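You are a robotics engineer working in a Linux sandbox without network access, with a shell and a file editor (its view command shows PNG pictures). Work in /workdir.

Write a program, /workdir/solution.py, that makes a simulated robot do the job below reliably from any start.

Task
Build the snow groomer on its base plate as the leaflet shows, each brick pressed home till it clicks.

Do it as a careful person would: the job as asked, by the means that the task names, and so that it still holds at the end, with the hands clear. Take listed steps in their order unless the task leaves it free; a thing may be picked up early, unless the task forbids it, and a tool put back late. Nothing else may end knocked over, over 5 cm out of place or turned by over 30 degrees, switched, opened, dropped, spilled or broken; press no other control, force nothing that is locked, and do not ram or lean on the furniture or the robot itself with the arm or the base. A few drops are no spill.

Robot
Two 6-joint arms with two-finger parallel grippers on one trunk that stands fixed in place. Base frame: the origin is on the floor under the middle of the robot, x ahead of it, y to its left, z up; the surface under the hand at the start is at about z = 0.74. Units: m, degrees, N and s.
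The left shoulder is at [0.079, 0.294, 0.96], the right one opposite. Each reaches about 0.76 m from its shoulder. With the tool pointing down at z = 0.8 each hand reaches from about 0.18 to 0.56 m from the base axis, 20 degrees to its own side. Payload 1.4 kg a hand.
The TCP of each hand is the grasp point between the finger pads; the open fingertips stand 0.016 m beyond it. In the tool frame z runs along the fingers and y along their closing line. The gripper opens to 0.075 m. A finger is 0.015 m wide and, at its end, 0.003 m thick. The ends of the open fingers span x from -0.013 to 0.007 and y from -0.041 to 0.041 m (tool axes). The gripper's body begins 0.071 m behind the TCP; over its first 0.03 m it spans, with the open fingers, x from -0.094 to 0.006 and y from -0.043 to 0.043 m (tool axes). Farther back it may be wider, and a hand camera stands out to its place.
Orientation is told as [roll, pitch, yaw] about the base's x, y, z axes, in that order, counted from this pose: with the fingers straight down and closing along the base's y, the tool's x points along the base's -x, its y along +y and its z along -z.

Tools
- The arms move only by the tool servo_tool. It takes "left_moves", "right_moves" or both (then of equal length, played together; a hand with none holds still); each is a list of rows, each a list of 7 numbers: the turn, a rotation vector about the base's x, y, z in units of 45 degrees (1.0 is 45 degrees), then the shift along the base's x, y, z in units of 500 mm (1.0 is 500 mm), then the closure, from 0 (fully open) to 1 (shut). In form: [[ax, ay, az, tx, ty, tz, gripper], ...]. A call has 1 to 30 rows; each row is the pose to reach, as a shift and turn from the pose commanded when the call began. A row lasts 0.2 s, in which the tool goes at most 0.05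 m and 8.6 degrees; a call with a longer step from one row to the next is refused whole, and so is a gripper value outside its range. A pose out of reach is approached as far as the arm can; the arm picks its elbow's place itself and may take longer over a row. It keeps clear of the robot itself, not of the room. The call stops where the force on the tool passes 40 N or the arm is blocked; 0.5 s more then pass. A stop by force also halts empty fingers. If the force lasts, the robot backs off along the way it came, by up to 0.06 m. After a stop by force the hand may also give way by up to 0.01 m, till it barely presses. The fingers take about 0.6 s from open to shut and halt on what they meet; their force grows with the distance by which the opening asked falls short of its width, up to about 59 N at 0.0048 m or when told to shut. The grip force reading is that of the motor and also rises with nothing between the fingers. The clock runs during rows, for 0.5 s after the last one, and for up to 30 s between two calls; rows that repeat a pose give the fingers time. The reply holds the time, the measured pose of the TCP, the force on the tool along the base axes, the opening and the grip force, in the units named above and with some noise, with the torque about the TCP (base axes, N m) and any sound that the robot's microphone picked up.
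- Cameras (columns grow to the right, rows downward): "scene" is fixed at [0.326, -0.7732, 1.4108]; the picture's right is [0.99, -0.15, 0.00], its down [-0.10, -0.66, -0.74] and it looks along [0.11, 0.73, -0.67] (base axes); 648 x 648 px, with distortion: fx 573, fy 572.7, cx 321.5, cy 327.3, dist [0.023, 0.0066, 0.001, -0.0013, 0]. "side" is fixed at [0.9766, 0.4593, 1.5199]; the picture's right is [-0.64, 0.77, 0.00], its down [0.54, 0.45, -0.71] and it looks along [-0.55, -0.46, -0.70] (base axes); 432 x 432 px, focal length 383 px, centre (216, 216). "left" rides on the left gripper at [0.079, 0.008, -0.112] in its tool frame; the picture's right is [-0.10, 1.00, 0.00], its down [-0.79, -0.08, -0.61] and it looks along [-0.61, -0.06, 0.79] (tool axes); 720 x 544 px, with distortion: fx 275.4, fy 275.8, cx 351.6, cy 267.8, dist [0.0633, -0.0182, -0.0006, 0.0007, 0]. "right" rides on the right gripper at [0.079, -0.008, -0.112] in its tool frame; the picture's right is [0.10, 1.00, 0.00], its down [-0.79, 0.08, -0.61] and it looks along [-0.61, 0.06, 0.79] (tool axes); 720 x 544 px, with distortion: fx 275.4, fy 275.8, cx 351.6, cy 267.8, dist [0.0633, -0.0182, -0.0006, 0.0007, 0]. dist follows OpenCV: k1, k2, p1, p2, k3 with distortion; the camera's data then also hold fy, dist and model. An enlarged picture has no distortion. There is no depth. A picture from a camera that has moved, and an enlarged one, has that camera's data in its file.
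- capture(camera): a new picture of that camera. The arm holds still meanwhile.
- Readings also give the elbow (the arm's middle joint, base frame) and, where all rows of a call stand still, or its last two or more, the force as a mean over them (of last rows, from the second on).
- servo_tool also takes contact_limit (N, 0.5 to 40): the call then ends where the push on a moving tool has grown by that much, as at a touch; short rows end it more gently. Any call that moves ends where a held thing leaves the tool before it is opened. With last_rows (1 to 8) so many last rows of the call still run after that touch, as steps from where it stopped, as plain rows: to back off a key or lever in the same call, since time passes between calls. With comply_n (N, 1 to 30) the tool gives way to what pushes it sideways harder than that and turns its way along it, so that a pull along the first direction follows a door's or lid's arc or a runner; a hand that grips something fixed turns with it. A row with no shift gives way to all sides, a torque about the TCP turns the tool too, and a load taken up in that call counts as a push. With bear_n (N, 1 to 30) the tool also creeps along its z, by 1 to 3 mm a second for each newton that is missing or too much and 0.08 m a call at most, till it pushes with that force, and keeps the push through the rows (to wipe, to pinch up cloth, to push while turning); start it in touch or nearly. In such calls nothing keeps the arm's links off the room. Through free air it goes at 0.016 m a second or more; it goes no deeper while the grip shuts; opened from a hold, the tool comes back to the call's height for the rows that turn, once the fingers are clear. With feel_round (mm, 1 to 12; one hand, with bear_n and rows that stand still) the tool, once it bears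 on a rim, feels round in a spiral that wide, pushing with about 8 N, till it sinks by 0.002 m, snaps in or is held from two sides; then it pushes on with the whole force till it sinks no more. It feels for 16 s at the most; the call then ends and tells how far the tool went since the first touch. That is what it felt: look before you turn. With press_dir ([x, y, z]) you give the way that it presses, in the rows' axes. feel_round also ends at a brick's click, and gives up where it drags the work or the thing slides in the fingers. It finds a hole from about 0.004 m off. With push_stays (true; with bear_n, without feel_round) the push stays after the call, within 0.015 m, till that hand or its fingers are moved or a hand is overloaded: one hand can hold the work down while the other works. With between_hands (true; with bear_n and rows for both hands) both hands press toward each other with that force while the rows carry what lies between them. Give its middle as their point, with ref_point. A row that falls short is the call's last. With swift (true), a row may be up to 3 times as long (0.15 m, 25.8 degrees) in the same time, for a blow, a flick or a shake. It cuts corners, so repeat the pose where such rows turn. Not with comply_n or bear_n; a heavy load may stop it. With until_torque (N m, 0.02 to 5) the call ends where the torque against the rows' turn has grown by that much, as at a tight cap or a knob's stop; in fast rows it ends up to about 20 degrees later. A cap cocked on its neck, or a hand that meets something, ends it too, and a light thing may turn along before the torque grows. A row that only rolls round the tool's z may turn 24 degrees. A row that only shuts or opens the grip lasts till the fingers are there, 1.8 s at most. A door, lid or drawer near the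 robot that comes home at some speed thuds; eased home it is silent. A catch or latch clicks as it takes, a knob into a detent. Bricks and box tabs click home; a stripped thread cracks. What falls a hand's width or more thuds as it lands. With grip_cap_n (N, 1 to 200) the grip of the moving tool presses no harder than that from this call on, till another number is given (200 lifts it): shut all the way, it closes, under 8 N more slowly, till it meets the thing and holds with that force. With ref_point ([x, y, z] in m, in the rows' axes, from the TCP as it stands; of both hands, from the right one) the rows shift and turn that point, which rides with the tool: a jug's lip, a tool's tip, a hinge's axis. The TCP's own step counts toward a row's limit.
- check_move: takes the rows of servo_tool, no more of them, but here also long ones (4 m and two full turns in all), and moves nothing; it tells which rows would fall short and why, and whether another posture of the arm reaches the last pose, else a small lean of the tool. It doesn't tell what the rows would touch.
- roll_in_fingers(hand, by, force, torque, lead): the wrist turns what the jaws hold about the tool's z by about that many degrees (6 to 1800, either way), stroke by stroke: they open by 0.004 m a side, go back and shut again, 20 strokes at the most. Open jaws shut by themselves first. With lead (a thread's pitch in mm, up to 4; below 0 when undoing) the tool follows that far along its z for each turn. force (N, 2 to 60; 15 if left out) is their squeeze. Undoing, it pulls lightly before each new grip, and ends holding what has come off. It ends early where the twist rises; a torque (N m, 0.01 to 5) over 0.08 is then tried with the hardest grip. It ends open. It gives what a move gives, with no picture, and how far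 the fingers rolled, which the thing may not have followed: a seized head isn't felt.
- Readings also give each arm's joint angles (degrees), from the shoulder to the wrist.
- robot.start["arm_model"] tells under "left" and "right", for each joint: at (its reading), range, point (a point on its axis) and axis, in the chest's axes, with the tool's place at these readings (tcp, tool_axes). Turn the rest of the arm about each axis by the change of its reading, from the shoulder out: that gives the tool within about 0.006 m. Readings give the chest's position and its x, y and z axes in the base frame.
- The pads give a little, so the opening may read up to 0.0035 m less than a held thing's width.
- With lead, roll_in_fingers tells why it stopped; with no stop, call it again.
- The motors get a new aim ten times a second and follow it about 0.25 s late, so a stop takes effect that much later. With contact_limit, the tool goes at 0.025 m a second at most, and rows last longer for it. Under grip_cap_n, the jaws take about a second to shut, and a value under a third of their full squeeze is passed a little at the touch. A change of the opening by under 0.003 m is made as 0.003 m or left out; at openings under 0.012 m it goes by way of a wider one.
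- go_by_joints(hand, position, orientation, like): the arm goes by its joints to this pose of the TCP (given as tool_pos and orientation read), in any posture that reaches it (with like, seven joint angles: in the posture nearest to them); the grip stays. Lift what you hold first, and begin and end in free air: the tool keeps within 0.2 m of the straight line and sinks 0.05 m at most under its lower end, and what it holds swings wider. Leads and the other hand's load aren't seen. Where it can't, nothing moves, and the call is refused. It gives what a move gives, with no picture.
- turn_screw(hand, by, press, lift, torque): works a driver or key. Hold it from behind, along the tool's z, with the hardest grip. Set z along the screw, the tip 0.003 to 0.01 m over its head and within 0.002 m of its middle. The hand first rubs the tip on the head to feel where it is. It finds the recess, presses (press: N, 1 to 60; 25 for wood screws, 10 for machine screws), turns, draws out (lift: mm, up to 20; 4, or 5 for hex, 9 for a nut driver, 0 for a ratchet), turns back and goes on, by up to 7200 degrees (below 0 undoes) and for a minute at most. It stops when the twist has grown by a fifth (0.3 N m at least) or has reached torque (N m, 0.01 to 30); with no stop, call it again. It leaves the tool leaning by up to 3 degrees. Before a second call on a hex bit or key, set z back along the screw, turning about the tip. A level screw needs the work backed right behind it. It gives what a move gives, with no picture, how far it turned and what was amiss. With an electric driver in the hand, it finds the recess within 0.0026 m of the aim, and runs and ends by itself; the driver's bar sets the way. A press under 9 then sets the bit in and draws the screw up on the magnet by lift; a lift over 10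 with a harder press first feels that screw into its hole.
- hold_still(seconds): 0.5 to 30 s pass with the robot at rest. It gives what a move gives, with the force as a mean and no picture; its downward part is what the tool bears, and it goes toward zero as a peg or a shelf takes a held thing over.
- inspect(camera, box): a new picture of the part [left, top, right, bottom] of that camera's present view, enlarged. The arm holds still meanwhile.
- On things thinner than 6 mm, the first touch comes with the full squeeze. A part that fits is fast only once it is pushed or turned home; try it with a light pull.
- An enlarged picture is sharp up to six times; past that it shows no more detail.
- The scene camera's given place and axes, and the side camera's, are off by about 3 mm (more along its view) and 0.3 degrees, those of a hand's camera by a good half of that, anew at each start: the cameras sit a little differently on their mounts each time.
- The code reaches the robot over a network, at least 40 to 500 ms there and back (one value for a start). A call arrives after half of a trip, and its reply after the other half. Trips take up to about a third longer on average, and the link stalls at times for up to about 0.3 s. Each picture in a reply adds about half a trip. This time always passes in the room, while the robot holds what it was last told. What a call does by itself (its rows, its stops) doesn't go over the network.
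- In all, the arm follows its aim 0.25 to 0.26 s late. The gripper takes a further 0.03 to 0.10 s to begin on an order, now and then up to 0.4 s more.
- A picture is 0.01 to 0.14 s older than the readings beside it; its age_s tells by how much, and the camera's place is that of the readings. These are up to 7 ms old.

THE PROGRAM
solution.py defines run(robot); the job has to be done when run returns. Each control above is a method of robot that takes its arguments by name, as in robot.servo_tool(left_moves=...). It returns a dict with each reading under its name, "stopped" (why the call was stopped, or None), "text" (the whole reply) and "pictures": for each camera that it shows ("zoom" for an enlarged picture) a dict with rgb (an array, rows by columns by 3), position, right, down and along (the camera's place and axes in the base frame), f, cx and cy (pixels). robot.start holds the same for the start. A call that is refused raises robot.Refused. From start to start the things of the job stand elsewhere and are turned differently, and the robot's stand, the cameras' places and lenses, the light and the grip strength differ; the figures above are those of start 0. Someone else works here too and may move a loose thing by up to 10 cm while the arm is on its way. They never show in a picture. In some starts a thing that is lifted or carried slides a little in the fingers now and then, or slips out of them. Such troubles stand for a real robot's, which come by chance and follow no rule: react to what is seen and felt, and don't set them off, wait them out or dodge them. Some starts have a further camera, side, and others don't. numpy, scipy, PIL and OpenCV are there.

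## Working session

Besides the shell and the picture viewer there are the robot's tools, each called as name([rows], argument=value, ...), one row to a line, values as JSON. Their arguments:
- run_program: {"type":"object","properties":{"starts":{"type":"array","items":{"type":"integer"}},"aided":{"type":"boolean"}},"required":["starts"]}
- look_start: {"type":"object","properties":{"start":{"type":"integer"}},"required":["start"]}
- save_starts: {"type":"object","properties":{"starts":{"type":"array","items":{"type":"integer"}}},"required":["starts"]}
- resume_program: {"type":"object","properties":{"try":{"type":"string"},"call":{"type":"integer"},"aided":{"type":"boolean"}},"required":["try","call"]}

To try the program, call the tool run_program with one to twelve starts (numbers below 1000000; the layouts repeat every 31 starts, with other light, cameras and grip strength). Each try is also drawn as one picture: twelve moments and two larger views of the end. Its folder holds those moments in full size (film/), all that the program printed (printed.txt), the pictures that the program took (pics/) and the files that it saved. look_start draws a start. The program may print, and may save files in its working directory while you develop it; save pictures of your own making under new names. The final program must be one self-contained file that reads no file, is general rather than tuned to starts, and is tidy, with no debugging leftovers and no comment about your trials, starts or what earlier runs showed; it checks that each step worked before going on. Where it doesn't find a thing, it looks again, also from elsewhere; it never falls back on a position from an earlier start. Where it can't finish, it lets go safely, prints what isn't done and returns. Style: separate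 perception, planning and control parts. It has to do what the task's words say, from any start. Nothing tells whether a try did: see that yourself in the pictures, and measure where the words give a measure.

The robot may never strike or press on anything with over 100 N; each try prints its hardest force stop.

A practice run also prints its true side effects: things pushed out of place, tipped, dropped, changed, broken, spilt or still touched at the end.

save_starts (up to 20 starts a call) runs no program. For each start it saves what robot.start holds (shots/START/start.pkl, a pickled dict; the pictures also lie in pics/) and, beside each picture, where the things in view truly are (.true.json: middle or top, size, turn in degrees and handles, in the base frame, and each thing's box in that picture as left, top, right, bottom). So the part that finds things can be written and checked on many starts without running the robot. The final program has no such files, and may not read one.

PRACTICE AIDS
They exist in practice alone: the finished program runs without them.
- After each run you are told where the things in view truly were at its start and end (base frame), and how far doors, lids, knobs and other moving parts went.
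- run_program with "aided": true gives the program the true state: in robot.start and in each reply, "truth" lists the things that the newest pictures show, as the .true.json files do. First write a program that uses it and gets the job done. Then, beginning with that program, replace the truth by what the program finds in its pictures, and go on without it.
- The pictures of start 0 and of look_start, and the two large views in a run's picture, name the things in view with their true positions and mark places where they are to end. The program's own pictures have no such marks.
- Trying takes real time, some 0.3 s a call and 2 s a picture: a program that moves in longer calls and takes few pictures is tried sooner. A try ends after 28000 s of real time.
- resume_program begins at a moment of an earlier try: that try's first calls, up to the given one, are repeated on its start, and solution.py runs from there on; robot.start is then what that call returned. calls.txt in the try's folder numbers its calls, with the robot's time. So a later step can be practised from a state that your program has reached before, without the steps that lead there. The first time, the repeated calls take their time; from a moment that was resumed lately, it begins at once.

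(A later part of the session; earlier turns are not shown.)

```bash
cd /workdir; cat src/j_job.py; cat src/d_survey.py
```

```text
# ======================================================================================
# The job
# ======================================================================================

class Job:
    PATIENCE = 16       # mishaps before it gives up

    def __init__(self, robot):
        link = Link(robot)
        self.world = World()
        self.hands = [Hand(link, name, self.world) for name in ("right", "left")]
        self.fixed = [Camera(link, name) for name in ("scene", "side") if name in robot.start["pictures"]]
        self.planner = Planner([hand.model for hand in self.hands], self.world)
        self.active = self.hands[0]
        self.given_up = 0       # clicks that are missing in spite of pressing

    def use(self, hand):
        """Gives the table to one hand, or to none."""
        for other in self.hands:
            if other is not hand:
                other.park()
        self.active = hand or self.active
        return hand

    def calibrate(self):
        """Each hand looks at the plate from several postures, which tells where it truly is for given readings."""
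        world, sightings = self.world, []

        def sight(hand, pose, wides):
            hand.go(pose, 0.06)
            wides.append(hand.look())
            found = find_plate(hand, wides[-1], world)
            if found:
                plate, view = found
                sightings.append(Sighting(hand.model, view.q, view.read, inv(view.pose) @ plate))
                world.plate = calibrate(sightings)
                world.table = world.plate[2, 3]
            return found

        views = [camera.lens for camera in self.fixed]
        for hand in self.hands:
            self.use(hand)
            wides, inward = [], -np.sign(hand.model.base[1])
            if not any(sight(hand, stance(hand.model, inward * azimuth, radius, 0.3, 25), wides)
                       for azimuth, radius in ((0, 0.22), (20, 0.3), (35, 0.36), (-15, 0.36))):
                raise Mishap(f"the {hand} finds no base plate")
            for pose in calibration_poses(hand.model, world.plate, 5):
                sight(hand, pose, wides)
            hand.model.tips = find_fingertips(wides, hand.model.mount, hand.opening)
            world.plate = calibrate(sightings)
            hand.model.leeway = np.array([0.03, 0.03, 0.01, 0.02, 0.02, 0.2])
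            self.look_round(hand, stance(hand.model, 0, 0.22, 0.32, 22), own_side=True)
            views += map(hand.placed, wides)
        if scatter(sightings, world.plate) > 0.005:
            raise Mishap("the sightings of the base plate don't agree")
        return views

    def compare_shades(self, views):
        """Glare and shadows mislead in any one view, so black, grey and white are told apart over many."""
        for view in views:
            for brick, shade in shades_in(view, self.world.lookalikes(), self.world.table).items():
                brick.shades.append(shade)
        self.world.name_by_shade()

    def look_round(self, camera, pose=None, own_side=False):
        """Brings the world up to date with what one camera sees."""
        world = self.world
        self.use(None if pose is None else camera)
        if pose is not None:
            camera.go(pose, 0.04)
        wide = camera.look()
        colours = Colours(wide, world.table)
        world.mat.add(wide, colours, world.table)
        if world.plate_lost:
            found = find_plate(camera, wide, world)
            if not found:
                return
            world.plate, world.plate_lost, self.planner.site = world.level(found[0]), False, None
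        world.loose[:] = [brick for brick in world.loose if not is_gone(wide, colours, brick.shape, brick.pose)]
        finds = find_bricks(camera, wide, colours, world, lambda spot: not own_side or spot[1] * camera.model.base[1] > -0.005)
        world.add(finds)

    def take_stock(self):
        """Looks from one place after another till the plate and all bricks that are still needed are found."""
        hands = sorted(self.hands, key=lambda hand: hand is not self.active)
        places = [(hand, stance(hand.model, 0, 0.22, 0.32, 22)) for hand in hands] + [(camera, None) for camera in self.fixed]
        places += [(hand, stance(hand.model, -np.sign(hand.model.base[1]) * azimuth, radius, height, tilt))
                   for radius, height, tilt in ((0.38, 0.24, 35), (0.24, 0.18, 5), (0.48, 0.16, 40))
                   for hand in hands for azimuth in (25, -5, -30)]
        for camera, pose in places:
            self.look_round(camera, pose)
            if not self.world.plate_lost and not self.world.missing():
                return

    def seek_dropped(self):
        """Looks for a brick that got away near where it last was."""
        world, hand = self.world, self.active
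        brick = world.dropped.pop()
        hand.set_opening(OPEN)
        hand.rise(0.03)
        view = hand.look(apply(brick.pose, box_points((-0.07, -0.07, -0.04), (0.07, 0.07, 0))), 200)
        for find in find_strays(view, brick.shape, brick.pose, world):
            if world.bears(brick.shape, find.pose):
                world.place(brick, find.pose)
                world.loose.append(brick)
                return

    def hand_for(self, hold):
        return self.use(next(hand for hand in self.hands if hand.model is hold.arm))

    def carry_out(self, step):
        hand = self.hand_for(step.hold)
        if step.brick is None:
            hand.drag(step.hold.grasp, step.goal)
            return
        hand.pick(step.brick, step.hold.grasp)
        if step.seat:
            Insertion(hand, step.seat, step.goal).run()
        else:
            self.put(hand, step.goal)

    def put(self, hand, goal):
        try:
            hand.put(goal)
        except Mishap:
            if hand.load:
                self.planner.bad_spots = np.r_[self.planner.bad_spots, [goal[:3, 3]]]
            raise

    def set_aside(self, hand):
        load = hand.load
        grasp = replace(load.grasp, pose=inv(load.held), approach=inv(load.held))
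        load.brick.pose = self.world.level(hand.pose @ load.held)
        step = self.planner.set_aside(load.brick, Hold(0, hand.model, grasp))
        if not step:
            raise Mishap(f"there is no room for the {load.brick.shape}")
        self.put(self.use(hand), step.goal)

    def press_home(self):
        """Presses on the newest brick and, if one has come loose, on the others too, till no click is missing."""
        built, link = self.world.built, self.active.link
        for seat in built[::-1] if link.pops or self.given_up else built[-1:]:
            for hold in self.planner.tamps(seat):
                if self.active.unclicked > 0:
                    self.hand_for(hold).tamp(hold.grasp)
            if self.active.unclicked > self.given_up and seat is built[-1]:
                self.active.check_seat(seat)
        self.given_up = max(self.active.unclicked, 0)

    def look_closer(self):
        """Makes sure of where the bricks for the next seat are; from afar they may seem out of reach."""
        for brick in [b for b in self.world.loose if b.shape is self.world.to_build()[0].shape]:
            hand = min(self.hands, key=lambda hand: np.linalg.norm(brick.pose[:2, 3] - hand.model.base))
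            x, y = brick.pose[:2, 3] - hand.model.base
            self.use(hand).set_opening(OPEN)
            hand.go(stance(hand.model, np.degrees(np.arctan2(y, x)), np.clip(np.hypot(x, y) - 0.12, 0.25, 0.58), 0.11, 40))
            hand.locate_brick(brick, brick.pose, 0.02)

    def recover(self, doubt):
        """Frees the hands and makes sure of where things are."""
        world = self.world
        if world.plate_lost:
            self.take_stock()
        for hand in self.hands:
            if hand.load:
                self.set_aside(hand)
        while world.dropped:
            self.seek_dropped()
        if doubt or any(seat.shape in world.missing() for seat in world.to_build()[:1]):
            self.take_stock()

    def plan(self):
        step = self.planner.next_step()
        if step is None:
            self.look_closer()
            step = self.planner.next_step()
        if step is None:
            self.world.loose[:] = [brick for brick in self.world.loose if not brick.astray]
        return step

    def build(self):
        world, doubt, mishaps, dead_ends = self.world, False, 0, 0
        for _ in range(150):
            step = None
            try:
                self.recover(doubt)
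                doubt = False
                self.given_up = min(self.given_up, max(self.active.unclicked, 0))
                if self.active.unclicked > (self.given_up if world.to_build() else 0):
                    self.press_home()
                if not world.to_build():
                    return
                step = self.plan()
                dead_ends = dead_ends + 1 if step is None else 0
                if step is None:
                    raise Mishap("no way on is seen")
                self.carry_out(step)
            except Mishap as mishap:
                print(mishap)
                doubt, mishaps = not isinstance(mishap, OutOfReach), mishaps + 1
                if step:
                    self.planner.shun(step)
                if mishaps > self.PATIENCE or dead_ends > 1:
                    return

    def prepare(self):
        for _ in range(3):
            try:
                views = self.calibrate()
                if self.world.missing():
                    self.take_stock()
                self.compare_shades(views)
                return True
            except Mishap as mishap:
                print(mishap)
        return False

    def finish(self):
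        """Frees the hands, takes them away and tells what isn't done."""
        for hand in self.hands:
            try:
                if hand.load:
                    hand.lower(raised(hand.pose, self.world.table - (hand.pose @ hand.load.held)[2, 3]), 0)
                    hand.put_down()
                hand.park()
            except Mishap as mishap:
                print(mishap)
        for seat in self.world.to_build():
            print(f"not done: the {seat.shape} of step {seat.step}")
        if self.active.unclicked > 0:
            print(f"not done: {self.active.unclicked} of the bricks on the plate didn't click")

    def run(self):
        if self.prepare():
            self.build()
        self.finish()


def run(robot):
    Job(robot).run()


# ======================================================================================
# Perception: finding things by their colour against the mat
# ======================================================================================

WORK_AREA = np.array([[0.15, -0.85], [0.95, 0.85]])     # least and greatest x and y that are looked at


def in_work_area(points):
    return ((points[..., :2] > WORK_AREA[0]) & (points[..., :2] < WORK_AREA[1])).all(-1)


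def silhouette(view, points, grow=0):
    mask = np.zeros(view.valid.shape, np.uint8)
    if (apply(inv(view.pose), points)[:, 2] > 0.02).all():
        hull = cv2.convexHull(np.round(view.project(points)).astype(np.int32))
        cv2.fillConvexPoly(mask, hull, 1)
        if grow:
            cv2.polylines(mask, [hull], True, 1, 2 * int(np.ceil(grow)))
    return mask > 0


def morph(mask, operation, size):
    kernel = cv2.getStructuringElement(cv2.MORPH_ELLIPSE, (int(size) | 1,) * 2)
    return cv2.morphologyEx(mask.astype(np.uint8), operation, kernel) > 0


def regions(mask):
    """The connected parts of a mask, largest first."""
    count, labels, stats, _ = cv2.connectedComponentsWithStats(mask.astype(np.uint8))
    return [labels == i for i in sorted(range(1, count), key=lambda i: -stats[i, 4])[:60] if stats[i, 4] >= 8]


def pixels_of(mask):
    return np.argwhere(mask)[:, ::-1].astype(float)


class Colours:
    """Sorts the pixels of a view by their tint, measured against the green of the mat."""

    def __init__(self, view, table, like=None):
        red, green, blue = np.moveaxis(view.log, 2, 0)
        tint, self.level = np.dstack([red - green, blue - green]), view.log.mean(2)
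        grid = np.stack(np.meshgrid(*map(np.arange, view.size)), -1).astype(float)
        self.ground = view.onto_level(grid, table)
        self.open = (view.valid > 0) & in_work_area(self.ground) & ~view.hand_mask
        green = self.open & (tint[..., 0] < -0.03) & (abs(tint[..., 1] + 0.33) < 0.2) & (self.level > 3.8)
        if green.sum() > 5000:
            self.mat_tint, self.mat_level = np.median(tint[green], axis=0), np.median(self.level[green])
        else:
            self.mat_tint, self.mat_level = (like.mat_tint, like.mat_level) if like else ((-0.14, -0.29), 4.8)
        a, b = np.moveaxis(tint - self.mat_tint, 2, 0)
        self.mat = self.open & (np.hypot(a, 0.8 * b) < 0.1) & (self.level > self.mat_level - 0.9)
        rest = self.open & ~self.mat
        self.kinds = {"blue": rest & (b - a > 0.27) & (a < 0.04), "red": rest & (a > 0.42) & (b > -0.2 * a),
                      "warm": rest & (a > 0.15) & (b < -0.2 * a - 0.1)}
        self.kinds["plain"] = rest & ~np.any(list(self.kinds.values()), axis=0)

    def within_mat(self):
        """The pixels inside the mat's outline; the table's rim beyond it is as warm as a yellow brick."""
        pieces = regions(morph(self.mat, cv2.MORPH_OPEN, 5))
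        mask = np.zeros(self.mat.shape, np.uint8)
        if pieces:
            large = np.any([piece for piece in pieces if piece.sum() > 0.1 * pieces[0].sum()], axis=0)
            cv2.fillConvexPoly(mask, cv2.convexHull(pixels_of(large).astype(np.int32)), 1)
        return mask > 0


def fit_outline(view, shape, pose, mask):
    """Moves the pose till the shape's silhouette has the extent of the mask in all directions."""
    angles = np.arange(32) * np.pi / 16
    ways = np.array([np.cos(angles), np.sin(angles)])
    extent = (pixels_of(mask) @ ways).max(0) - 0.6      # blur spreads a patch
    per_mm = view.scale(pose[:3, 3]) / 1000

    def misfit(x):
        drawn = (view.project(apply(pose @ twist(x), shape.outline)) @ ways).max(0)
        return np.r_[(drawn - extent) / per_mm, x / view.leeway]

    return pose @ twist(least_squares(misfit, np.zeros(6), x_scale=view.leeway, loss="cauchy", f_scale=2.5).x)


def miscoloured(view, colours, parts, pose):
    """The area, in studs, of blue that shows outside the model with this pose and of mat that shows inside it."""
    mask = covered(view, [(shape, pose @ place) for shape, place in parts], 0)
    wrong = morph(np.where(mask, colours.mat, colours.kinds["blue"]), cv2.MORPH_OPEN, 3)
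    return wrong.sum() / (PITCH * view.scale(pose[:3, 3])) ** 2


def fit_model(view, parts, guesses, others=(), span=0.006):
    """The pose and score of the plate with what is built on it; the studs repeat, so their neighbours are tried."""
    colours = Colours(view, guesses[0][2, 3]) if span > 0.004 else None

    def weighed(pose):
        edges = Edges(view, parts, pose, others)
        evidence = ((edges.agreement(pose) - 0.3) * (1 + edges.on_body)).sum() if len(edges) else -np.inf
        return evidence - (60 * miscoloured(view, colours, parts, pose) if colours else 0), pose

    poses = [search(view, parts, pose, [span, span, 0, 0, 0, 4 * span], FREE, others, step=0.002, tries=2)[0] for pose in guesses]
    fits = [weighed(pose) for pose in poses + [refine([view], parts, pose, FREE, others) for pose in guesses]]
    evidence, best = max(fits, key=lambda fit: fit[0])
    for _ in range(3 if colours else 0):
        fits = [weighed(refine([view], parts, best @ frame((u * PITCH, v * PITCH, 0)), FREE, others))
                for u, v in itertools.product((-1, 0, 1), repeat=2) if u or v]
        more, other = max(fits, key=lambda fit: fit[0])
        if more < evidence + 50:
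            break
        evidence, best = more, other
    return best, match(view, parts, best, others)


def plate_guesses(view, colours, table, bridge):
    """Poses of the plate that the blue patches of a view suggest; gaps of `bridge` pixels don't part a patch."""
    blue = morph(colours.kinds["blue"], cv2.MORPH_OPEN, 3)
    for patch in regions(morph(blue, cv2.MORPH_CLOSE, bridge))[:4]:
        ground = view.onto_level(pixels_of(patch), table + THIN)
        centre, sides, angle = cv2.minAreaRect(ground[:, :2].astype(np.float32))
        if 0.13 < max(sides) < 0.29 and 0.08 < min(sides) < 0.2:
            guess = upright(*centre, table, np.radians(angle + 90 * (sides[0] < sides[1])))
            yield fit_outline(view, BASE_PLATE, guess, patch)


def find_plate(camera, wide, world):
    """The pose of the plate that a wide view shows and the enlarged view that it was fitted in, or None."""
    colours, bridge = Colours(wide, world.table), 25 if world.built else 7
    for guess in plate_guesses(wide, colours, world.table, bridge):
        view = camera.look(apply(guess, BASE_PLATE.corners * 1.25), 160)
        close = plate_guesses(view, Colours(view, world.table, colours), world.table, bridge * view.f[0] / wide.f[0])
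        guess = next(close, guess)
        ends = guess @ BASE_PLATE.turns
        if not world.built:
            ends = [min(ends, key=lambda end: 0 if world.plate is None else gap(end, world.plate)[1])]
        pose, score = max((fit_model(view, world.model(), [end]) for end in ends), key=lambda fit: fit[1])
        if score > 0.6:
            return pose, view


KINDS = {"red": "red", "yellow": "warm", "orange": "warm", "black": "plain", "grey": "plain", "white": "plain"}
SHADES = {"black": -1.33, "grey": -0.23, "white": 0.31}       # log brightness against the mat's


@dataclass(eq=False)
class Find:
    """A brick seen in a view; `shade` tells black, grey and white ones of one shape apart."""
    shape: Shape
    pose: np.ndarray
    score: float
    shade: float


def covered(view, things, grow):
    """The pixels on which these things, given as (shape, pose), show."""
    mask = np.zeros(view.valid.shape, bool)
    for shape, pose in things:
        mask |= silhouette(view, apply(pose, shape.outline), grow * view.scale(pose[:3, 3]))
    return mask


def patches(view, colours, known, grow):
    """The patches on the mat that the known things don't account for, as (kind of colour, mask)."""
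    taken, found = covered(view, known, grow), []
    calm = colours.mat | taken | view.hand_mask
    for kind in ("red", "warm", "plain"):
        for patch in regions(morph(colours.kinds[kind] & colours.within_mat & ~taken, cv2.MORPH_OPEN, 3)):
            ground = colours.ground[patch]
            per_mm = view.scale(ground.mean(0)) / 1000
            ring = morph(patch, cv2.MORPH_DILATE, 9 + 8 * per_mm) & ~morph(patch, cv2.MORPH_DILATE, 5)
            thick = cv2.distanceTransform(patch.astype(np.uint8), cv2.DIST_L2, 3).max() + 0.5
            if (80 < patch.sum() / per_mm ** 2 < 16000 and thick / per_mm > 3.5 and np.ptp(ground, axis=0).max() < 0.3
                    and colours.mat[ring].mean() > 0.25 and calm[ring].mean() > 0.4):
                found.append((kind, patch))
    return found


def shade_of(view, colours, shape, pose):
    """How bright the brick is against the mat round it. A face may glare, so the darker parts count more."""
    body = silhouette(view, apply(pose, shape.corners * 0.92))
    ring = silhouette(view, apply(pose, shape.outline), 0.02 * view.scale(pose[:3, 3])) & colours.mat
    ground = np.percentile(colours.level[ring], 70) if ring.any() else colours.mat_level
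    return np.percentile(colours.level[body], (10, 75)) @ (0.6, 0.4) - ground if body.any() else 0.0


def shades_in(view, bricks, table):
    """The shades of those bricks that a wide view shows whole, by brick."""
    colours, shades = Colours(view, table), {}
    for brick in bricks:
        pixels = view.project(apply(brick.pose, brick.shape.corners))
        if view.inside(pixels, 8).all() and view.at(colours.open, pixels).all():
            pose, score = search(view, alone(brick.shape), brick.pose, [0.014, 0.014, 0, 0, 0, 0], NEARBY, step=0.002, tries=2)
            if score > 0.35 and not is_gone(view, colours, brick.shape, pose):
                shades[brick] = shade_of(view, colours, brick.shape, pose)
    return shades


def fit_patch(view, colours, patch, shapes, table, others):
    """The brick, of these shapes and standing on the table, that fits a patch best."""
    ground = view.onto_level(pixels_of(patch), table + BRICK / 2)
    middle, extent = ground.mean(0), np.linalg.norm(ground - ground.mean(0), axis=1).max()
    finds = []
    for shape in shapes:
        guess = upright(*view.onto_level(pixels_of(patch).mean(0), table + shape.height / 2)[:2], table, 0)
        span = np.clip(extent - shape.radius, 0.008, 0.03)
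        whirl = 0 if len(shape.studs) == 1 else shape.period / 2
        pose, score = search(view, alone(shape), guess, [span, span, 0, 0, 0, whirl], ON_TABLE, others, step=0.002)
        mask = silhouette(view, apply(pose, shape.corners)) & colours.open
        if mask.any():
            score += 0.3 * (mask[patch].mean() - 1) - 0.8 * colours.mat[mask].mean()
            finds.append(Find(shape, pose, score, shade_of(view, colours, shape, pose)))
    return max(finds, key=lambda find: find.score, default=None)


def build_of(shape):
    return (KINDS[shape.colour], shape.form, shape.height, *shape.half)


def alike(a, b):
    """Whether two shapes differ in nothing but their shade."""
    return build_of(a) == build_of(b)


def is_gone(view, colours, shape, pose):
    """Whether a view shows bare mat where the brick should be."""
    mask = silhouette(view, apply(pose, shape.corners))
    return mask.sum() > 20 and colours.mat[mask].mean() > 0.8


def find_bricks(camera, wide, colours, world, wanted):
    """The missing bricks that show in a wide view at places that are `wanted`; each is looked at closely."""
    shapes = world.missing()
    spots = [wide.onto_level(pixels_of(patch), world.table + BRICK / 2)
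             for kind, patch in patches(wide, colours, world.things(), 0.009)
             if any(KINDS[shape.colour] == kind for shape in shapes) and wide.inside(pixels_of(patch), 2).all()]
    spots = sorted((spot for spot in spots if wanted(spot.mean(0))), key=lambda spot: np.linalg.norm(spot[0] - wide.eye))
    finds = []
    while spots:
        view = camera.look(spots[0], wide.scale(spots[0][0]) * 0.33)
        shown = [spot is spots[0] or view.inside(view.project(spot), 12).all() for spot in spots]
        middles = np.array([spot.mean(0) for spot, seen in zip(spots, shown) if seen])
        spots = [spot for spot, seen in zip(spots, shown) if not seen]
        close, tried = Colours(view, world.table, colours), np.zeros(view.valid.shape, bool)
        for _ in range(3):
            known = world.things() + [(find.shape, find.pose) for find in finds]
            for kind, patch in patches(view, close, known, 0.004):
                middle = view.onto_level(pixels_of(patch).mean(0), world.table + BRICK / 2)
                if tried[patch].mean() < 0.9 and np.linalg.norm(middles - middle, axis=1).min() < 0.05:
                    fitting = {build_of(shape): shape for shape in shapes if KINDS[shape.colour] == kind}.values()
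                    find = fit_patch(view, close, patch, fitting, world.table, known)
                    if find and find.score > 0.5:
                        finds.append(find)
                    else:
                        tried |= patch
    return finds


NEARBY = np.array([0.01, 0.01, 0.004, 0.015, 0.015, 0.2])
FALLEN = np.array([0.01, 0.01, 0.002, 0.1, 0.1, 0.2])
SEATED = np.array([0.0003, 0.0003, 0.0003, 0.003, 0.003, 0.003])
IN_FINGERS = np.array([0.002, 0.002, 0.002, 0.02, 0.02, 0.02])


def fit_near(view, shape, pose, span, others):
    """The pose and score of a brick that is thought to lie within `span` of this pose."""
    whirl = 0 if len(shape.studs) == 1 else min(0.2, 15 * span)
    return search(view, alone(shape), pose, [span, span, 0, 0, 0, whirl], NEARBY, others)


def elsewhere(view, shape, pose, others):
    """Where a brick is if a view plainly shows that it doesn't have this pose, else None."""
    there = match(view, alone(shape), refine([view], alone(shape), pose, SEATED, others), others)
    better, score = search(view, alone(shape), pose, [0.006, 0.006, 0.004, 0, 0, 0.1], NEARBY, others, step=0.002)
    plausible = (better - pose)[2, 3] > -0.002 and np.linalg.norm((better - pose)[:2, 3]) > 0.001
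    return better if plausible and score > max(there + 0.15, 0.45) else pose if max(there, score) < 0.15 else None


def fit_held(view, shape, held, sure):
    """The pose in the tool's frame and the score of a brick in the fingers; `sure` is the score that it last had."""
    pose = refine([view], alone(shape), view.tool @ held, IN_FINGERS)
    fits = [(pose, match(view, alone(shape), pose))]
    edges = Edges(view, alone(shape), pose)
    if fits[0][1] < sure - 0.08 and len(edges) > 10:
        grid = pose_grid(view.tool, [0.01, 0.003, 0.01, 0, 0.35, 0], [0.0015, 0.0015, 0.0015, 1, 0.07, 1]) @ held
        for index in np.argsort(-edges.score(grid, 0.0008 * view.scale(pose[:3, 3]), most=200))[:12:3]:
            pose = refine([view], alone(shape), grid[index], 2 * IN_FINGERS, reaches=(7, 5, 3, 2, 1.5, 1.5))
            fits.append((pose, match(view, alone(shape), pose)))
    pose, score = max(fits, key=lambda fit: fit[1])
    return inv(view.tool) @ pose, score


def sits_as_before(view, shape, held):
    """Whether the edges of a brick in the fingers still show where they did."""
    pose = view.tool @ held
    edges = Edges(view, alone(shape), pose)
    fitted = refine([view], alone(shape), pose, IN_FINGERS)
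    if len(edges) < 10 or edges.score(fitted) < 0.45:
        return False
    moved = edges.slopes(pose) @ untwist(inv(pose) @ fitted)
    return np.sqrt(np.mean(moved ** 2)) < max(1.0, 0.0002 * view.scale(pose[:3, 3]))


def find_strays(view, shape, last, world):
    """Where a brick that fell from this pose seems to be, best first."""
    things, finds, tinted = world.things(), [], Colours(view, world.table).kinds[KINDS[shape.colour]]
    for drop in np.arange(0, last[2, 3] - world.table + 0.003, 0.005):
        pose, score = search(view, alone(shape), raised(last, -drop), [0.024, 0.024, 0, 0, 0, 0.3], FALLEN, things, step=0.002)
        mask = silhouette(view, apply(pose, shape.corners))
        if score > 0.5 and tinted[mask].mean() > 0.5:
            finds.append(Find(shape, pose, score, 0))
    return sorted(finds, key=lambda find: -find.score)
```

```bash
cd /workdir; cat src/a_geometry.py src/b_bricks.py src/c_vision.py
```

```text
"""Builds the snow groomer of the leaflet on its base plate."""
import functools
import itertools
from dataclasses import dataclass, field, replace

import cv2
import numpy as np
from scipy.optimize import least_squares, linear_sum_assignment
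from scipy.spatial import ConvexHull
from scipy.spatial.transform import Rotation

# ======================================================================================
# Geometry
# ======================================================================================

UP = np.array([0.0, 0.0, 1.0])
NO_POINTS = np.zeros((0, 3))
TOOL_DOWN = np.diag([-1.0, 1.0, -1.0])


def unit(v):
    return v / np.maximum(np.linalg.norm(v, axis=-1, keepdims=True), 1e-12)


def outward(azimuth):
    return np.stack([np.cos(azimuth), np.sin(azimuth), 0 * azimuth], -1)


def wrap(angle, period=2 * np.pi):
    return (angle + period / 2) % period - period / 2


def frame(position=(0, 0, 0), rotation=None):
    pose = np.eye(4)
    pose[:3, 3] = position
    if rotation is not None:
        pose[:3, :3] = rotation
    return pose


def turn(vector):
    return cv2.Rodrigues(np.asarray(vector, float))[0]


def rotvec(rotation):
    return Rotation.from_matrix(rotation[:3, :3]).as_rotvec()


def twist(v):
    """The pose with shift v[:3] and rotation vector v[3:6]."""
    return frame(v[:3], turn(v[3:6]))


def twists(rows):
    poses = np.tile(np.eye(4), (len(rows), 1, 1))
    poses[:, :3, :3], poses[:, :3, 3] = Rotation.from_rotvec(rows[:, 3:]).as_matrix(), rows[:, :3]
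    return poses


def untwist(pose):
    return np.r_[pose[:3, 3], rotvec(pose)]


def upright(x, y, z, yaw):
    return frame((x, y, z), turn(UP * yaw))


def yaw_of(pose):
    return np.arctan2(pose[1, 0] - pose[0, 1], pose[0, 0] + pose[1, 1])


def tilt_of(pose):
    return np.arccos(np.clip(pose[2, 2], -1, 1))


def inv(pose):
    return frame(-pose[:3, :3].T @ pose[:3, 3], pose[:3, :3].T)


def apply(pose, points):
    return np.asarray(points) @ pose[:3, :3].T + pose[:3, 3]


def shifted(pose, shift):
    """One pose or a stack of them, moved along the base's axes."""
    moved = np.array(pose, float)
    moved[..., :3, 3] += shift
    return moved


def raised(pose, height):
    return shifted(pose, UP * height)


def displacement(a, b):
    """The shift and the turn, in the base's axes, that take the first pose to the second."""
    return np.r_[(b - a)[:3, 3], rotvec(b[:3, :3] @ a[:3, :3].T)]


def displaced(pose, by):
    return frame(pose[:3, 3] + by[:3], turn(by[3:]) @ pose[:3, :3])


def between(a, b, share):
    return displaced(a, share * displacement(a, b))


def tool_rotation(heading, tilt):
    """The fingers close across the heading and point along it by the tilt; the camera is behind them."""
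    return turn(UP * heading) @ turn([0, -tilt, 0]) @ TOOL_DOWN


def gap(a, b):
    """Distance and angle between two poses."""
    return np.linalg.norm(displacement(a, b).reshape(2, 3), axis=1)


class Kinematics:
    """One arm's joints, from the arm model in the start readings. Angles are in radians."""

    def __init__(self, model, chest):
        used = [i for i, axis in enumerate(model["axis"]) if np.any(axis)]
        self.used = used
        self.at = np.radians(model["at"])[used]
        self.low, self.high = np.radians(model["range"])[used].T
        self.points = np.array(model["point"])[used] + chest
        self.axes = unit(np.array(model["axis"], float)[used])
        left, _, right = np.linalg.svd(np.array(model["tool_axes"]).T)
        self.tool = frame(np.array(model["tcp"]) + chest, left @ right)
        base, shoulder, elbow, wrist, roll = self.points[:5]
        self.base = base[:2]
        self.shoulder = np.array([np.linalg.norm(shoulder[:2] - base[:2]), shoulder[2]])
        self.upper, self.fore = np.linalg.norm(elbow - shoulder), np.linalg.norm(wrist - elbow)
        centre = roll + self.axes[4] * ((wrist - roll) @ self.axes[4])
        self.drop = np.linalg.norm(centre - wrist)
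        self.centre = apply(inv(self.tool), centre)
        self.signs = np.array([self.axes[0, 2], 1, 1, 1,
                               np.sign(self.axes[4, :2] @ (shoulder - base)[:2]),
                               np.sign(self.axes[5] @ self.tool[:3, 2])])
        self.zero = np.zeros(6)
        self.zero = self.at - self.inverse(self.tool)

    def forward(self, q):
        pose = np.eye(4)
        for point, axis, angle in zip(self.points, self.axes, q - self.at):
            rotation = turn(axis * angle)
            pose = pose @ frame(point - rotation @ point, rotation)
        return pose @ self.tool

    def torques(self, q, wrench):
        """The joint torques with which the tool exerts this force and this torque about the TCP."""
        pose = self.forward(q)
        return np.array([displacement(pose, self.forward(q + step)) for step in 1e-5 * np.eye(6)]) @ wrench / 1e-5

    def inverse(self, pose):
        """Joint angles (elbow up) for one pose or a stack of them; NaN where out of reach."""
        x, z = pose[..., :3, 0], pose[..., :3, 2]
        centre = pose[..., :3, :3] @ self.centre + pose[..., :3, 3]
        out = centre[..., :2] - self.base
        azimuth = np.arctan2(out[..., 1], out[..., 0])
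        radial = outward(azimuth)
        normal = np.cross(UP, radial)
        pitch = np.arctan2((z * radial).sum(-1), z[..., 2]) % (2 * np.pi)
        roll = np.arcsin(np.clip((z * normal).sum(-1), -1, 1))
        back = unit(np.cross(normal, z))
        spin = np.arctan2((np.cross(back, x) * z).sum(-1), (back * x).sum(-1))
        r = np.linalg.norm(out, axis=-1) - self.drop * np.sin(pitch) - self.shoulder[0]
        h = centre[..., 2] - self.drop * np.cos(pitch) - self.shoulder[1]
        cosine = (r * r + h * h - self.upper ** 2 - self.fore ** 2) / (2 * self.upper * self.fore)
        bend = np.arccos(np.where(abs(cosine) <= 1, cosine, np.nan))
        lean = np.arctan2(r, h) - np.arctan2(self.fore * np.sin(bend), self.upper + self.fore * np.cos(bend))
        return np.stack([azimuth, lean, bend, pitch - lean - bend, roll, spin], -1) * self.signs + self.zero


# ======================================================================================
# The bricks, the leaflet and the hand
# ======================================================================================

PITCH, BRICK, THIN = 0.016, 0.0192, 0.0064
STUD_HEIGHT, STUD_RADIUS, STUD_BORE = 0.0042, 0.00463, 0.00292
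PLAY = 0.00025      # a side stands this far inside its grid line, and its lower edge as far up
LIP = 0.0069        # height of the low side of a slope


def hull_planes(points):
    return ConvexHull(points).equations


def line_samples(a, b, step):
    count = max(2, int(np.linalg.norm(b - a) / step))
    share = (np.arange(count)[:, None] + 0.5) / count
    return a + share * (b - a), np.tile(unit(b - a), (count, 1))


def ring_samples(centres, radius, count):
    a = 2 * np.pi * (np.arange(count) + 0.5) / count
    ring, along = np.c_[np.cos(a), np.sin(a), 0 * a], np.c_[-np.sin(a), np.cos(a), 0 * a]
    return (np.asarray(centres)[:, None] + radius * ring).reshape(-1, 3), np.tile(along, (len(centres), 1))


class Shape:
    """A kind of brick. Its origin is the middle of its underside; a slope falls toward +x."""

    def __init__(self, name, colour, nx, ny, height=BRICK, form="box"):
        self.name, self.colour, self.height, self.form = name, colour, height, form
        self.half = np.array([nx, ny]) * PITCH / 2 - PLAY
        self.radius = self.half[0] if form == "round" else np.linalg.norm(self.half)
        self.period = 2 * np.pi if form == "slope" else np.pi / 2 if nx == ny else np.pi
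        if form == "round" and nx == 1:
            self.period = np.pi / 6
        self.turns = np.array([upright(0, 0, 0, a) for a in np.arange(0, 2 * np.pi - 0.01, self.period)])
        self.studs = np.array([[(i - (nx - 1) / 2) * PITCH, (j - (ny - 1) / 2) * PITCH, height]
                               for i in range(1 if form == "slope" else nx) for j in range(ny)])
        hx, hy = self.half
        if form == "round":
            self.corners = ring_samples([[0, 0, PLAY], [0, 0, height]], hx, 24)[0]
            body = [ring_samples([[0, 0, z]], hx, 16 * nx + 12) for z in (PLAY, height)]
        else:
            section = [(-hx, PLAY), (hx, PLAY), (hx, height), (-hx, height)]
            if form == "slope":
                section[2:3] = [(hx, LIP), (0, height)]
            ends = np.array([[[x, y, z] for x, z in section] for y in (-hy, hy)])
            self.corners = ends.reshape(-1, 3)
            edges = list(zip(*ends)) + [(end[i - 1], end[i]) for end in ends for i in range(len(end))]
            body = [line_samples(a, b, 0.002) for a, b in edges]
        self.planes = hull_planes(self.corners)
        tops = self.studs + UP * STUD_HEIGHT
        rings = [ring_samples(tops, STUD_RADIUS, 12), ring_samples(tops, STUD_BORE, 12),
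                 ring_samples(self.studs, STUD_RADIUS, 12)]
        self.points = np.vstack([p for p, _ in body + rings])
        self.tangents = np.vstack([t for _, t in body + rings])
        self.on_body = np.arange(len(self.points)) < sum(len(p) for p, _ in body)
        self.outline = np.vstack([self.corners, ring_samples(tops, STUD_RADIUS, 8)[0]])

    def __repr__(self):
        return self.name


BASE_PLATE = Shape("base plate", "blue", 12, 8, THIN)
GREY_2X4 = Shape("grey 2x4 brick", "grey", 2, 4)
BLACK_2X4 = Shape("black 2x4 brick", "black", 2, 4)
WHITE_2X4 = Shape("white 2x4 brick", "white", 2, 4)
RED_2X6 = Shape("red 2x6 brick", "red", 2, 6)
RED_PLATE = Shape("red 2x4 plate", "red", 2, 4, THIN)
YELLOW_1X2 = Shape("yellow 1x2 brick", "yellow", 1, 2)
YELLOW_SLOPE = Shape("yellow 2x4 slope", "yellow", 2, 4, form="slope")
RED_SLOPE = Shape("red 2x4 slope", "red", 2, 4, form="slope")
BLACK_SLOPE = Shape("black 2x2 slope", "black", 2, 2, form="slope")
GREY_ROUND = Shape("grey round brick", "grey", 1, 1, form="round")
ORANGE_ROUND = Shape("orange round brick", "orange", 2, 2, form="round")


@dataclass(eq=False)
class Seat:
    """Where the leaflet puts a brick: its middle in studs from the plate's corner stud."""
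    step: int
    shape: Shape
    u: float
    v: float
    level: float
    turned: float = 0

    @property
    def pose(self):
        return upright((self.u - 5.5) * PITCH, (self.v - 3.5) * PITCH, THIN + self.level * BRICK,
                       np.radians(self.turned))


LEAFLET = [
    Seat(2, GREY_2X4, 0.5, 3.5, 0), Seat(2, YELLOW_SLOPE, 10.5, 3.5, 0),
    Seat(3, BLACK_SLOPE, 7.5, 1.5, 0), Seat(3, BLACK_SLOPE, 7.5, 5.5, 0),
    Seat(4, BLACK_2X4, 4.5, 1.5, 0, 90), Seat(4, BLACK_2X4, 4.5, 5.5, 0, 90),
    Seat(5, YELLOW_1X2, 7, 1.5, 1), Seat(5, YELLOW_1X2, 7, 5.5, 1), Seat(5, RED_2X6, 5.5, 3.5, 1),
    Seat(6, RED_2X6, 3.5, 3.5, 1),
    Seat(7, WHITE_2X4, 5.5, 3.5, 2),
    Seat(8, RED_PLATE, 5.5, 3.5, 3), Seat(8, RED_SLOPE, 3.5, 3.5, 2, 180),
    Seat(9, GREY_ROUND, 4, 2, 3), Seat(9, ORANGE_ROUND, 5.5, 3.5, 3 + THIN / BRICK),
]

TABLE = 0.74        # about; the true height is measured
OPEN = 0.075
TIP = 0.016         # the fingertips' place along the tool's z
FINGER_POINT = np.array([0.0071, 0.0, 0.0138])       # between the fingers' corners that stand out in their camera
# Sections of a finger, from its tip up: z, least x, greatest x, thickness (tool frame).
FINGER = np.array([[TIP, -0.0055, 0.007, 0.0025], [-0.012, -0.030, 0.007, 0.0067],
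                   [-0.033, -0.052, 0.008, 0.016], [-0.060, -0.097, 0.009, 0.028]])


def box_points(low, high, step=1.0):
    axes = [np.linspace(a, b, int((b - a) / step) + 2) for a, b in zip(low, high)]
    return np.array(list(itertools.product(*axes)))


# The gripper's body, the wrist motor, the camera's arm and the camera (tool frame).
HAND = np.vstack([box_points((-0.097, -0.055, -0.1), (0.009, 0.055, -0.06), 0.041),
                  box_points((-0.135, -0.03, -0.2), (-0.07, 0.03, -0.14)),
                  box_points((0.0, -0.008, -0.131), (0.075, 0.008, -0.13), 0.02),
                  apply(frame((0.086, 0, -0.122), turn([0, -0.66, 0])),
                        box_points((-0.011, -0.019, -0.011), (0.011, 0.019, 0.011), 0.02))])


def hand_blocks(opening, grown):
    """Corner points of the convex pieces of the hand that its own camera sees."""
    fingers = [np.array([[x, side * (opening / 2 + y), z + grown] for z, x0, x1, thick in FINGER[i:i + 2]
                         for x in (x0 - grown, x1 + grown) for y in (-grown / 2, thick + grown)])
               for side in (-1, 1) for i in range(len(FINGER) - 1)]
    return fingers + [box_points((-0.097, -0.06, -0.12), (0.009 + grown, 0.06, -0.06 + grown))]


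@functools.lru_cache(None)
def hand_points(narrowest, widest):
    """Points on the hand while the fingers move between two openings."""
    points = []
    for z in TIP - np.array([0, 3, 6, 10, 14, 19, 25, 32, 40, 50, 62]) / 1000:
        x0, x1, thick = (np.interp(-z, -FINGER[:, 0], FINGER[:, i]) for i in (1, 2, 3))
        points += [[x, side * y, z] for x in np.linspace(x0, x1, 3 + int((x1 - x0) / 0.02))
                   for y in (narrowest / 2, widest / 2 + thick) for side in (-1, 1)]
    return np.vstack([points, HAND])


# ======================================================================================
# Perception: fitting known shapes to pictures
# ======================================================================================

def camera_pose(picture):
    left, _, right = np.linalg.svd(np.c_[picture["right"], picture["down"], picture["along"]])
    return frame(picture["position"], left @ right)


class View:
    """An undistorted picture. `pose` is the camera's place in the frame that things are given in."""

    def __init__(self, picture):
        self.rgb = np.asarray(picture["rgb"], np.uint8)
        self.f = np.array([picture["f"], picture.get("fy", picture["f"])], float)
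        self.c = np.array([picture["cx"], picture["cy"]], float)
        self.size = np.array(self.rgb.shape[1::-1])
        self.valid = np.ones(self.rgb.shape[:2], np.uint8)
        if np.any(picture.get("dist", 0)):
            matrix = np.array([[self.f[0], 0, self.c[0]], [0, self.f[1], self.c[1]], [0, 0, 1]])
            maps = cv2.initUndistortRectifyMap(matrix, np.array(picture["dist"], float), None, matrix,
                                               tuple(self.size), cv2.CV_32FC1)
            self.rgb = cv2.remap(self.rgb, *maps, cv2.INTER_CUBIC, borderMode=cv2.BORDER_REPLICATE)
            self.valid = cv2.remap(self.valid, *maps, cv2.INTER_NEAREST)
        self.pose = self.told = camera_pose(picture)
        self.smooth = cv2.GaussianBlur(self.rgb.astype(np.float32) + 12, (0, 0), 0.8)
        self.log = cv2.GaussianBlur(np.log(self.rgb.astype(np.float32) + 12), (0, 0), 0.8)
        self.blockers = []      # convex things that ride with the camera, as planes in its frame
        self.hand_mask = np.zeros(self.valid.shape, bool)
        self.leeway = np.array([0.03, 0.03, 0.01, 0.02, 0.02, 0.2])     # how far off things may seem in it
        self._fields = {}

    @property
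    def eye(self):
        return self.pose[:3, 3]

    def pixels(self, local):
        return local[..., :2] / np.maximum(local[..., 2:], 1e-3) * self.f + self.c

    def project(self, points):
        return self.pixels(apply(inv(self.pose), points))

    def onto_level(self, pixels, z):
        rays = np.concatenate([(pixels - self.c) / self.f, np.ones_like(pixels[..., :1])], -1) @ self.pose[:3, :3].T
        return self.eye + rays * (z - self.eye[2]) / np.minimum(rays[..., 2:], -1e-6)

    def inside(self, pixels, border=3):
        return ((pixels >= border) & (pixels < self.size - 1 - border)).all(-1)

    def at(self, image, pixels):
        column, row = np.moveaxis(np.clip(pixels + 0.5, 0, self.size - 1).astype(int), -1, 0)
        return image[row, column]

    def scale(self, point):
        """Pixels to a metre at that point."""
        return self.f[0] / max(apply(inv(self.pose), point)[2], 0.03)

    def edge_field(self, blur):
        """Edge directions as doubled-angle vectors of length up to 1, whatever the contrast."""
        blur = 2 ** (round(2 * np.log2(max(blur, 0.5))) / 2)
        if not self._fields:
            gx, gy = cv2.Sobel(self.log, -1, 1, 0) / 8, cv2.Sobel(self.log, -1, 0, 1) / 8
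            power = (gx * gx + gy * gy).sum(2)
            weight = 1 / (power + 0.015 ** 2 + 3 * np.median(power))
            self._fields[0] = np.dstack([(gx * gx - gy * gy).sum(2) * weight, 2 * (gx * gy).sum(2) * weight])
        if blur not in self._fields:
            doubled = cv2.GaussianBlur(self._fields[0], (0, 0), blur) * max(1, blur / 1.5) ** 0.7
            doubled[[0, -1]] = doubled[:, [0, -1]] = 0
            self._fields[blur] = doubled
        return self._fields[blur]


def behind_planes(planes, points, eye):
    """Which points a convex body hides from the eye."""
    height = points @ planes[:, :3].T + planes[:, 3] + 0.00005
    rate = (eye - points) @ planes[:, :3].T
    rate[abs(rate) < 1e-9] = 1e-9
    reach = -height / rate
    enter = np.where(rate < 0, reach, 0).max(1).clip(0)
    return enter < np.where(rate > 0, reach, 1).min(1).clip(None, 1)


def behind_studs(studs, points, eye):
    """Which points the studs on one top face hide from the eye."""
    hidden = np.zeros(len(points), bool)
    ray = eye - points
    rise = np.where(abs(ray[:, 2]) < 1e-9, 1e-9, ray[:, 2])
    ends = np.sort((studs[0, 2] + np.array([0, STUD_HEIGHT - 0.0001]) - points[:, 2:]) / rise[:, None]).clip(0, 1)
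    low = np.flatnonzero(ends[:, 1] > ends[:, 0])
    flat, offset = ray[low, None, :2], studs[None, :, :2] - points[low, None, :2]
    share = ((offset * flat).sum(2) / ((flat * flat).sum(2) + 1e-12)).clip(ends[low, :1], ends[low, 1:])
    hidden[low] = (((offset - share[..., None] * flat) ** 2).sum(2) < (STUD_RADIUS - 0.0002) ** 2).any(1)
    return hidden


def hidden_by(view, points, others):
    """Which points lie behind the other things, given as (shape, pose), or behind the hand."""
    hidden = np.zeros(len(points), bool)
    for shape, pose in others:
        local, eye = apply(inv(pose), points), apply(inv(pose), view.eye)
        hidden |= behind_planes(shape.planes, local, eye) | behind_studs(shape.studs, local, eye)
    local = apply(inv(view.pose), points)
    for planes in view.blockers:
        hidden |= behind_planes(planes, local, np.zeros(3))
    return hidden


class Edges:
    """The edge points of a rigid group of shapes that show in a view when it stands near `pose`."""

    def __init__(self, view, parts, pose, others=(), border=3):
        points, tangents, on_body, owner = [], [], [], []
        for index, (shape, place) in enumerate(parts):
            p, t, b = shape.points, shape.tangents, shape.on_body
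            if shape.form == "round":
                eye = apply(inv(pose @ place), view.eye)
                side = unit(np.cross(UP, eye)) * shape.radius * 1.01
                for foot in (side, -side):
                    more, along = line_samples(foot, foot + UP * shape.height, 0.0015)
                    p, t, b = np.r_[p, more], np.r_[t, along], np.r_[b, np.ones(len(more), bool)]
            points.append(apply(place, p))
            tangents.append(t @ place[:3, :3].T)
            on_body.append(b)
            owner.append(np.full(len(p), index))
        points, tangents, on_body, owner = map(np.concatenate, (points, tangents, on_body, owner))
        world = apply(pose, points)
        seen = view.inside(view.project(world), border)
        seen[seen] = ~hidden_by(view, world[seen], [(s, pose @ p) for s, p in parts] + list(others))
        self.view = view
        self.points, self.tangents, self.on_body, self.owner = points[seen], tangents[seen], on_body[seen], owner[seen]

    def __len__(self):
        return len(self.points)

    def _project(self, poses, pick=slice(None)):
        """Pixels and unit normals of the points, and the points in the camera's frame."""
        to_camera = inv(self.view.pose) @ poses
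        rotation = np.swapaxes(to_camera[..., :3, :3], -1, -2)
        local = self.points[pick] @ rotation + to_camera[..., None, :3, 3]
        along = self.tangents[pick] @ rotation
        along = unit(along[..., :2] * local[..., 2:] - local[..., :2] * along[..., 2:])
        return self.view.pixels(local), along[..., ::-1] * [-1, 1], local

    def agreement(self, poses, blur=1.0, pick=slice(None)):
        """For each point, how well the picture's edge direction agrees with it (-1 to 1)."""
        pixels, normal, _ = self._project(poses, pick)
        doubled = self.view.at(self.view.edge_field(blur), pixels)
        nx, ny = normal[..., 0], normal[..., 1]
        return doubled[..., 0] * (nx * nx - ny * ny) + doubled[..., 1] * 2 * nx * ny

    def score(self, poses, blur=1.0, most=None):
        """Mean agreement for one pose or a stack; outlines and studs count alike."""
        poses = np.asarray(poses)
        if poses.ndim == 3 and len(poses) > 1000:
            return np.concatenate([self.score(poses[i:i + 1000], blur, most) for i in range(0, len(poses), 1000)])
        total = np.zeros(poses.shape[:-2])
        for group in (np.flatnonzero(self.on_body), np.flatnonzero(~self.on_body)):
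            if most and len(group) > most // 2:
                group = np.random.default_rng(0).choice(group, most // 2, replace=False)
            if len(group):
                total = total + self.agreement(poses, blur, group).sum(-1) / max(len(group), 12) / 2
        return total

    def slopes(self, pose):
        """How far each edge moves across itself in the picture by a twist of the pose."""
        _, normal, local = self._project(pose)
        flat = normal * self.view.f / local[:, 2:]
        by_shift = np.c_[flat, -(flat * local[:, :2]).sum(1) / local[:, 2]] @ (inv(self.view.pose) @ pose)[:3, :3]
        return np.c_[by_shift, np.cross(self.points, by_shift)]

    def equations(self, pose, reach):
        """The slopes, the offsets to the strongest edges within `reach` pixels, and their weights."""
        pixels, normal, _ = self._project(pose)
        steps = np.arange(-reach - 1, reach + 1.01, 0.5)
        probe = (pixels[:, None] + normal[:, None] * steps[:, None]).astype(np.float32)
        profile = cv2.remap(self.view.smooth, probe[..., 0], probe[..., 1], cv2.INTER_CUBIC,
                            borderMode=cv2.BORDER_REPLICATE)
        slope = np.linalg.norm((profile[:, 2:] - profile[:, :-2]) / profile.mean(1, keepdims=True), axis=2)
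        middle = slope[:, 1:-1]
        peaks = (middle >= slope[:, :-2]) & (middle > slope[:, 2:])
        merit = peaks * np.sqrt(middle) * np.exp(-0.5 * (steps[2:-2] / reach) ** 2)
        best, rows = merit.argmax(1), np.arange(len(self))
        a, b, c = slope[rows, best], slope[rows, best + 1], slope[rows, best + 2]
        offset = steps[2:-2][best] + (0.25 * (a - c) / np.minimum(a - 2 * b + c, -1e-9)).clip(-0.25, 0.25)
        weight = peaks[rows, best] * b * b / (b * b + 0.04 ** 2)
        return self.slopes(pose), offset, weight

    def climb(self, pose, leeway, size):
        """Moves the pose uphill on the blurred score, which reaches about `size` pixels, past the nearest edges."""
        slopes, random = self.slopes(pose), np.random.default_rng(0)
        spread = np.linalg.cholesky(np.linalg.inv(slopes.T @ slopes / len(self) / size ** 2 + np.diag(1 / np.square(leeway))))
        moved = np.zeros(6)
        for share in (1, 1, 1, 0.7, 0.7, 0.5, 0.5, 0.35):
            steps = random.normal(size=(50, 6)) @ spread.T * share * 0.45
            tries = moved + np.r_[steps, -steps]
            merit = self.score(pose @ twists(tries), 0.7 * size * share, most=400) - 0.004 * ((tries / leeway) ** 2).sum(1)
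            moved = tries[np.argsort(-merit)[:10]].mean(0)
        return pose @ twist(moved)


def refine(views, parts, pose, leeway, others=(), reaches=(4, 3, 2, 1.5, 1.5), prior=None):
    """Moves the pose till the edges fit; `leeway` holds six standard deviations in its own axes."""
    prior, stiffness = pose if prior is None else prior, np.diag(1 / np.square(leeway))
    edges = [e for e in (Edges(view, parts, pose, others) for view in views) if len(e) > 5]
    for reach in reaches if edges else ():
        slopes, offset, weight = map(np.concatenate, zip(*(e.equations(pose, reach) for e in edges)))
        pull, step = stiffness @ untwist(inv(pose) @ prior), np.zeros(6)
        for width in (reach, reach / 2, reach / 3):
            weighted = slopes.T * (weight / (1 + ((offset - slopes @ step) / width) ** 2) ** 2)
            step = np.linalg.solve(weighted @ slopes + stiffness, weighted @ offset + pull)
        pose = pose @ twist(step)
    return pose


def match(view, parts, pose, others=()):
    edges = Edges(view, parts, pose, others)
    return float(edges.score(pose)) if len(edges) else 0.0


def pose_grid(pose, spans, steps):
    """All poses within the spans (three shifts, three turns, own axes) round a pose."""
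    axes = [np.arange(-int(span / step + 0.5), int(span / step + 0.5) + 1) * step if span else [0.0]
            for span, step in zip(spans, steps)]
    return pose @ twists(np.stack(np.meshgrid(*axes, indexing="ij"), -1).reshape(-1, 6))


def search(view, parts, pose, spans, leeway, others=(), step=0.0015, tries=4):
    """The best-fitting pose within the spans round a guess, and its score."""
    edges = Edges(view, parts, pose, others)
    if len(edges) < 10:
        return pose, 0.0
    extent = max(np.sqrt(edges.points.var(0).sum()) * 1.2, 0.008)
    grid = pose_grid(pose, spans, [step] * 3 + [step / extent] * 3)
    blur = 0.55 * step * view.scale(pose[:3, 3])
    scores = edges.score(grid, blur, most=300)
    found = []
    for _ in range(tries):
        best = grid[scores.argmax()]
        start = edges.climb(best, leeway, max(2.0, 2 * blur))
        fitted = refine([view], parts, start, leeway, others, (max(2.5, blur), 2.5, 2, 1.5, 1.5), best)
        found.append((fitted, match(view, parts, fitted, others)))
        apart = np.linalg.norm(grid[:, :3, 3] - best[:3, 3], axis=1) + extent * np.linalg.norm(
            grid[:, :3, :3] - best[:3, :3], axis=(1, 2)) / np.sqrt(2)
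        scores[apart < 2.5 * step] = -np.inf
        if not np.isfinite(scores.max()):
            break
    return max(found, key=lambda f: f[1])


def alone(shape):
    return [(shape, np.eye(4))]


FREE = np.array([0.01, 0.01, 0.01, 0.1, 0.1, 0.1])
ON_TABLE = np.array([0.01, 0.01, 0.002, 0.005, 0.005, 0.2])
```

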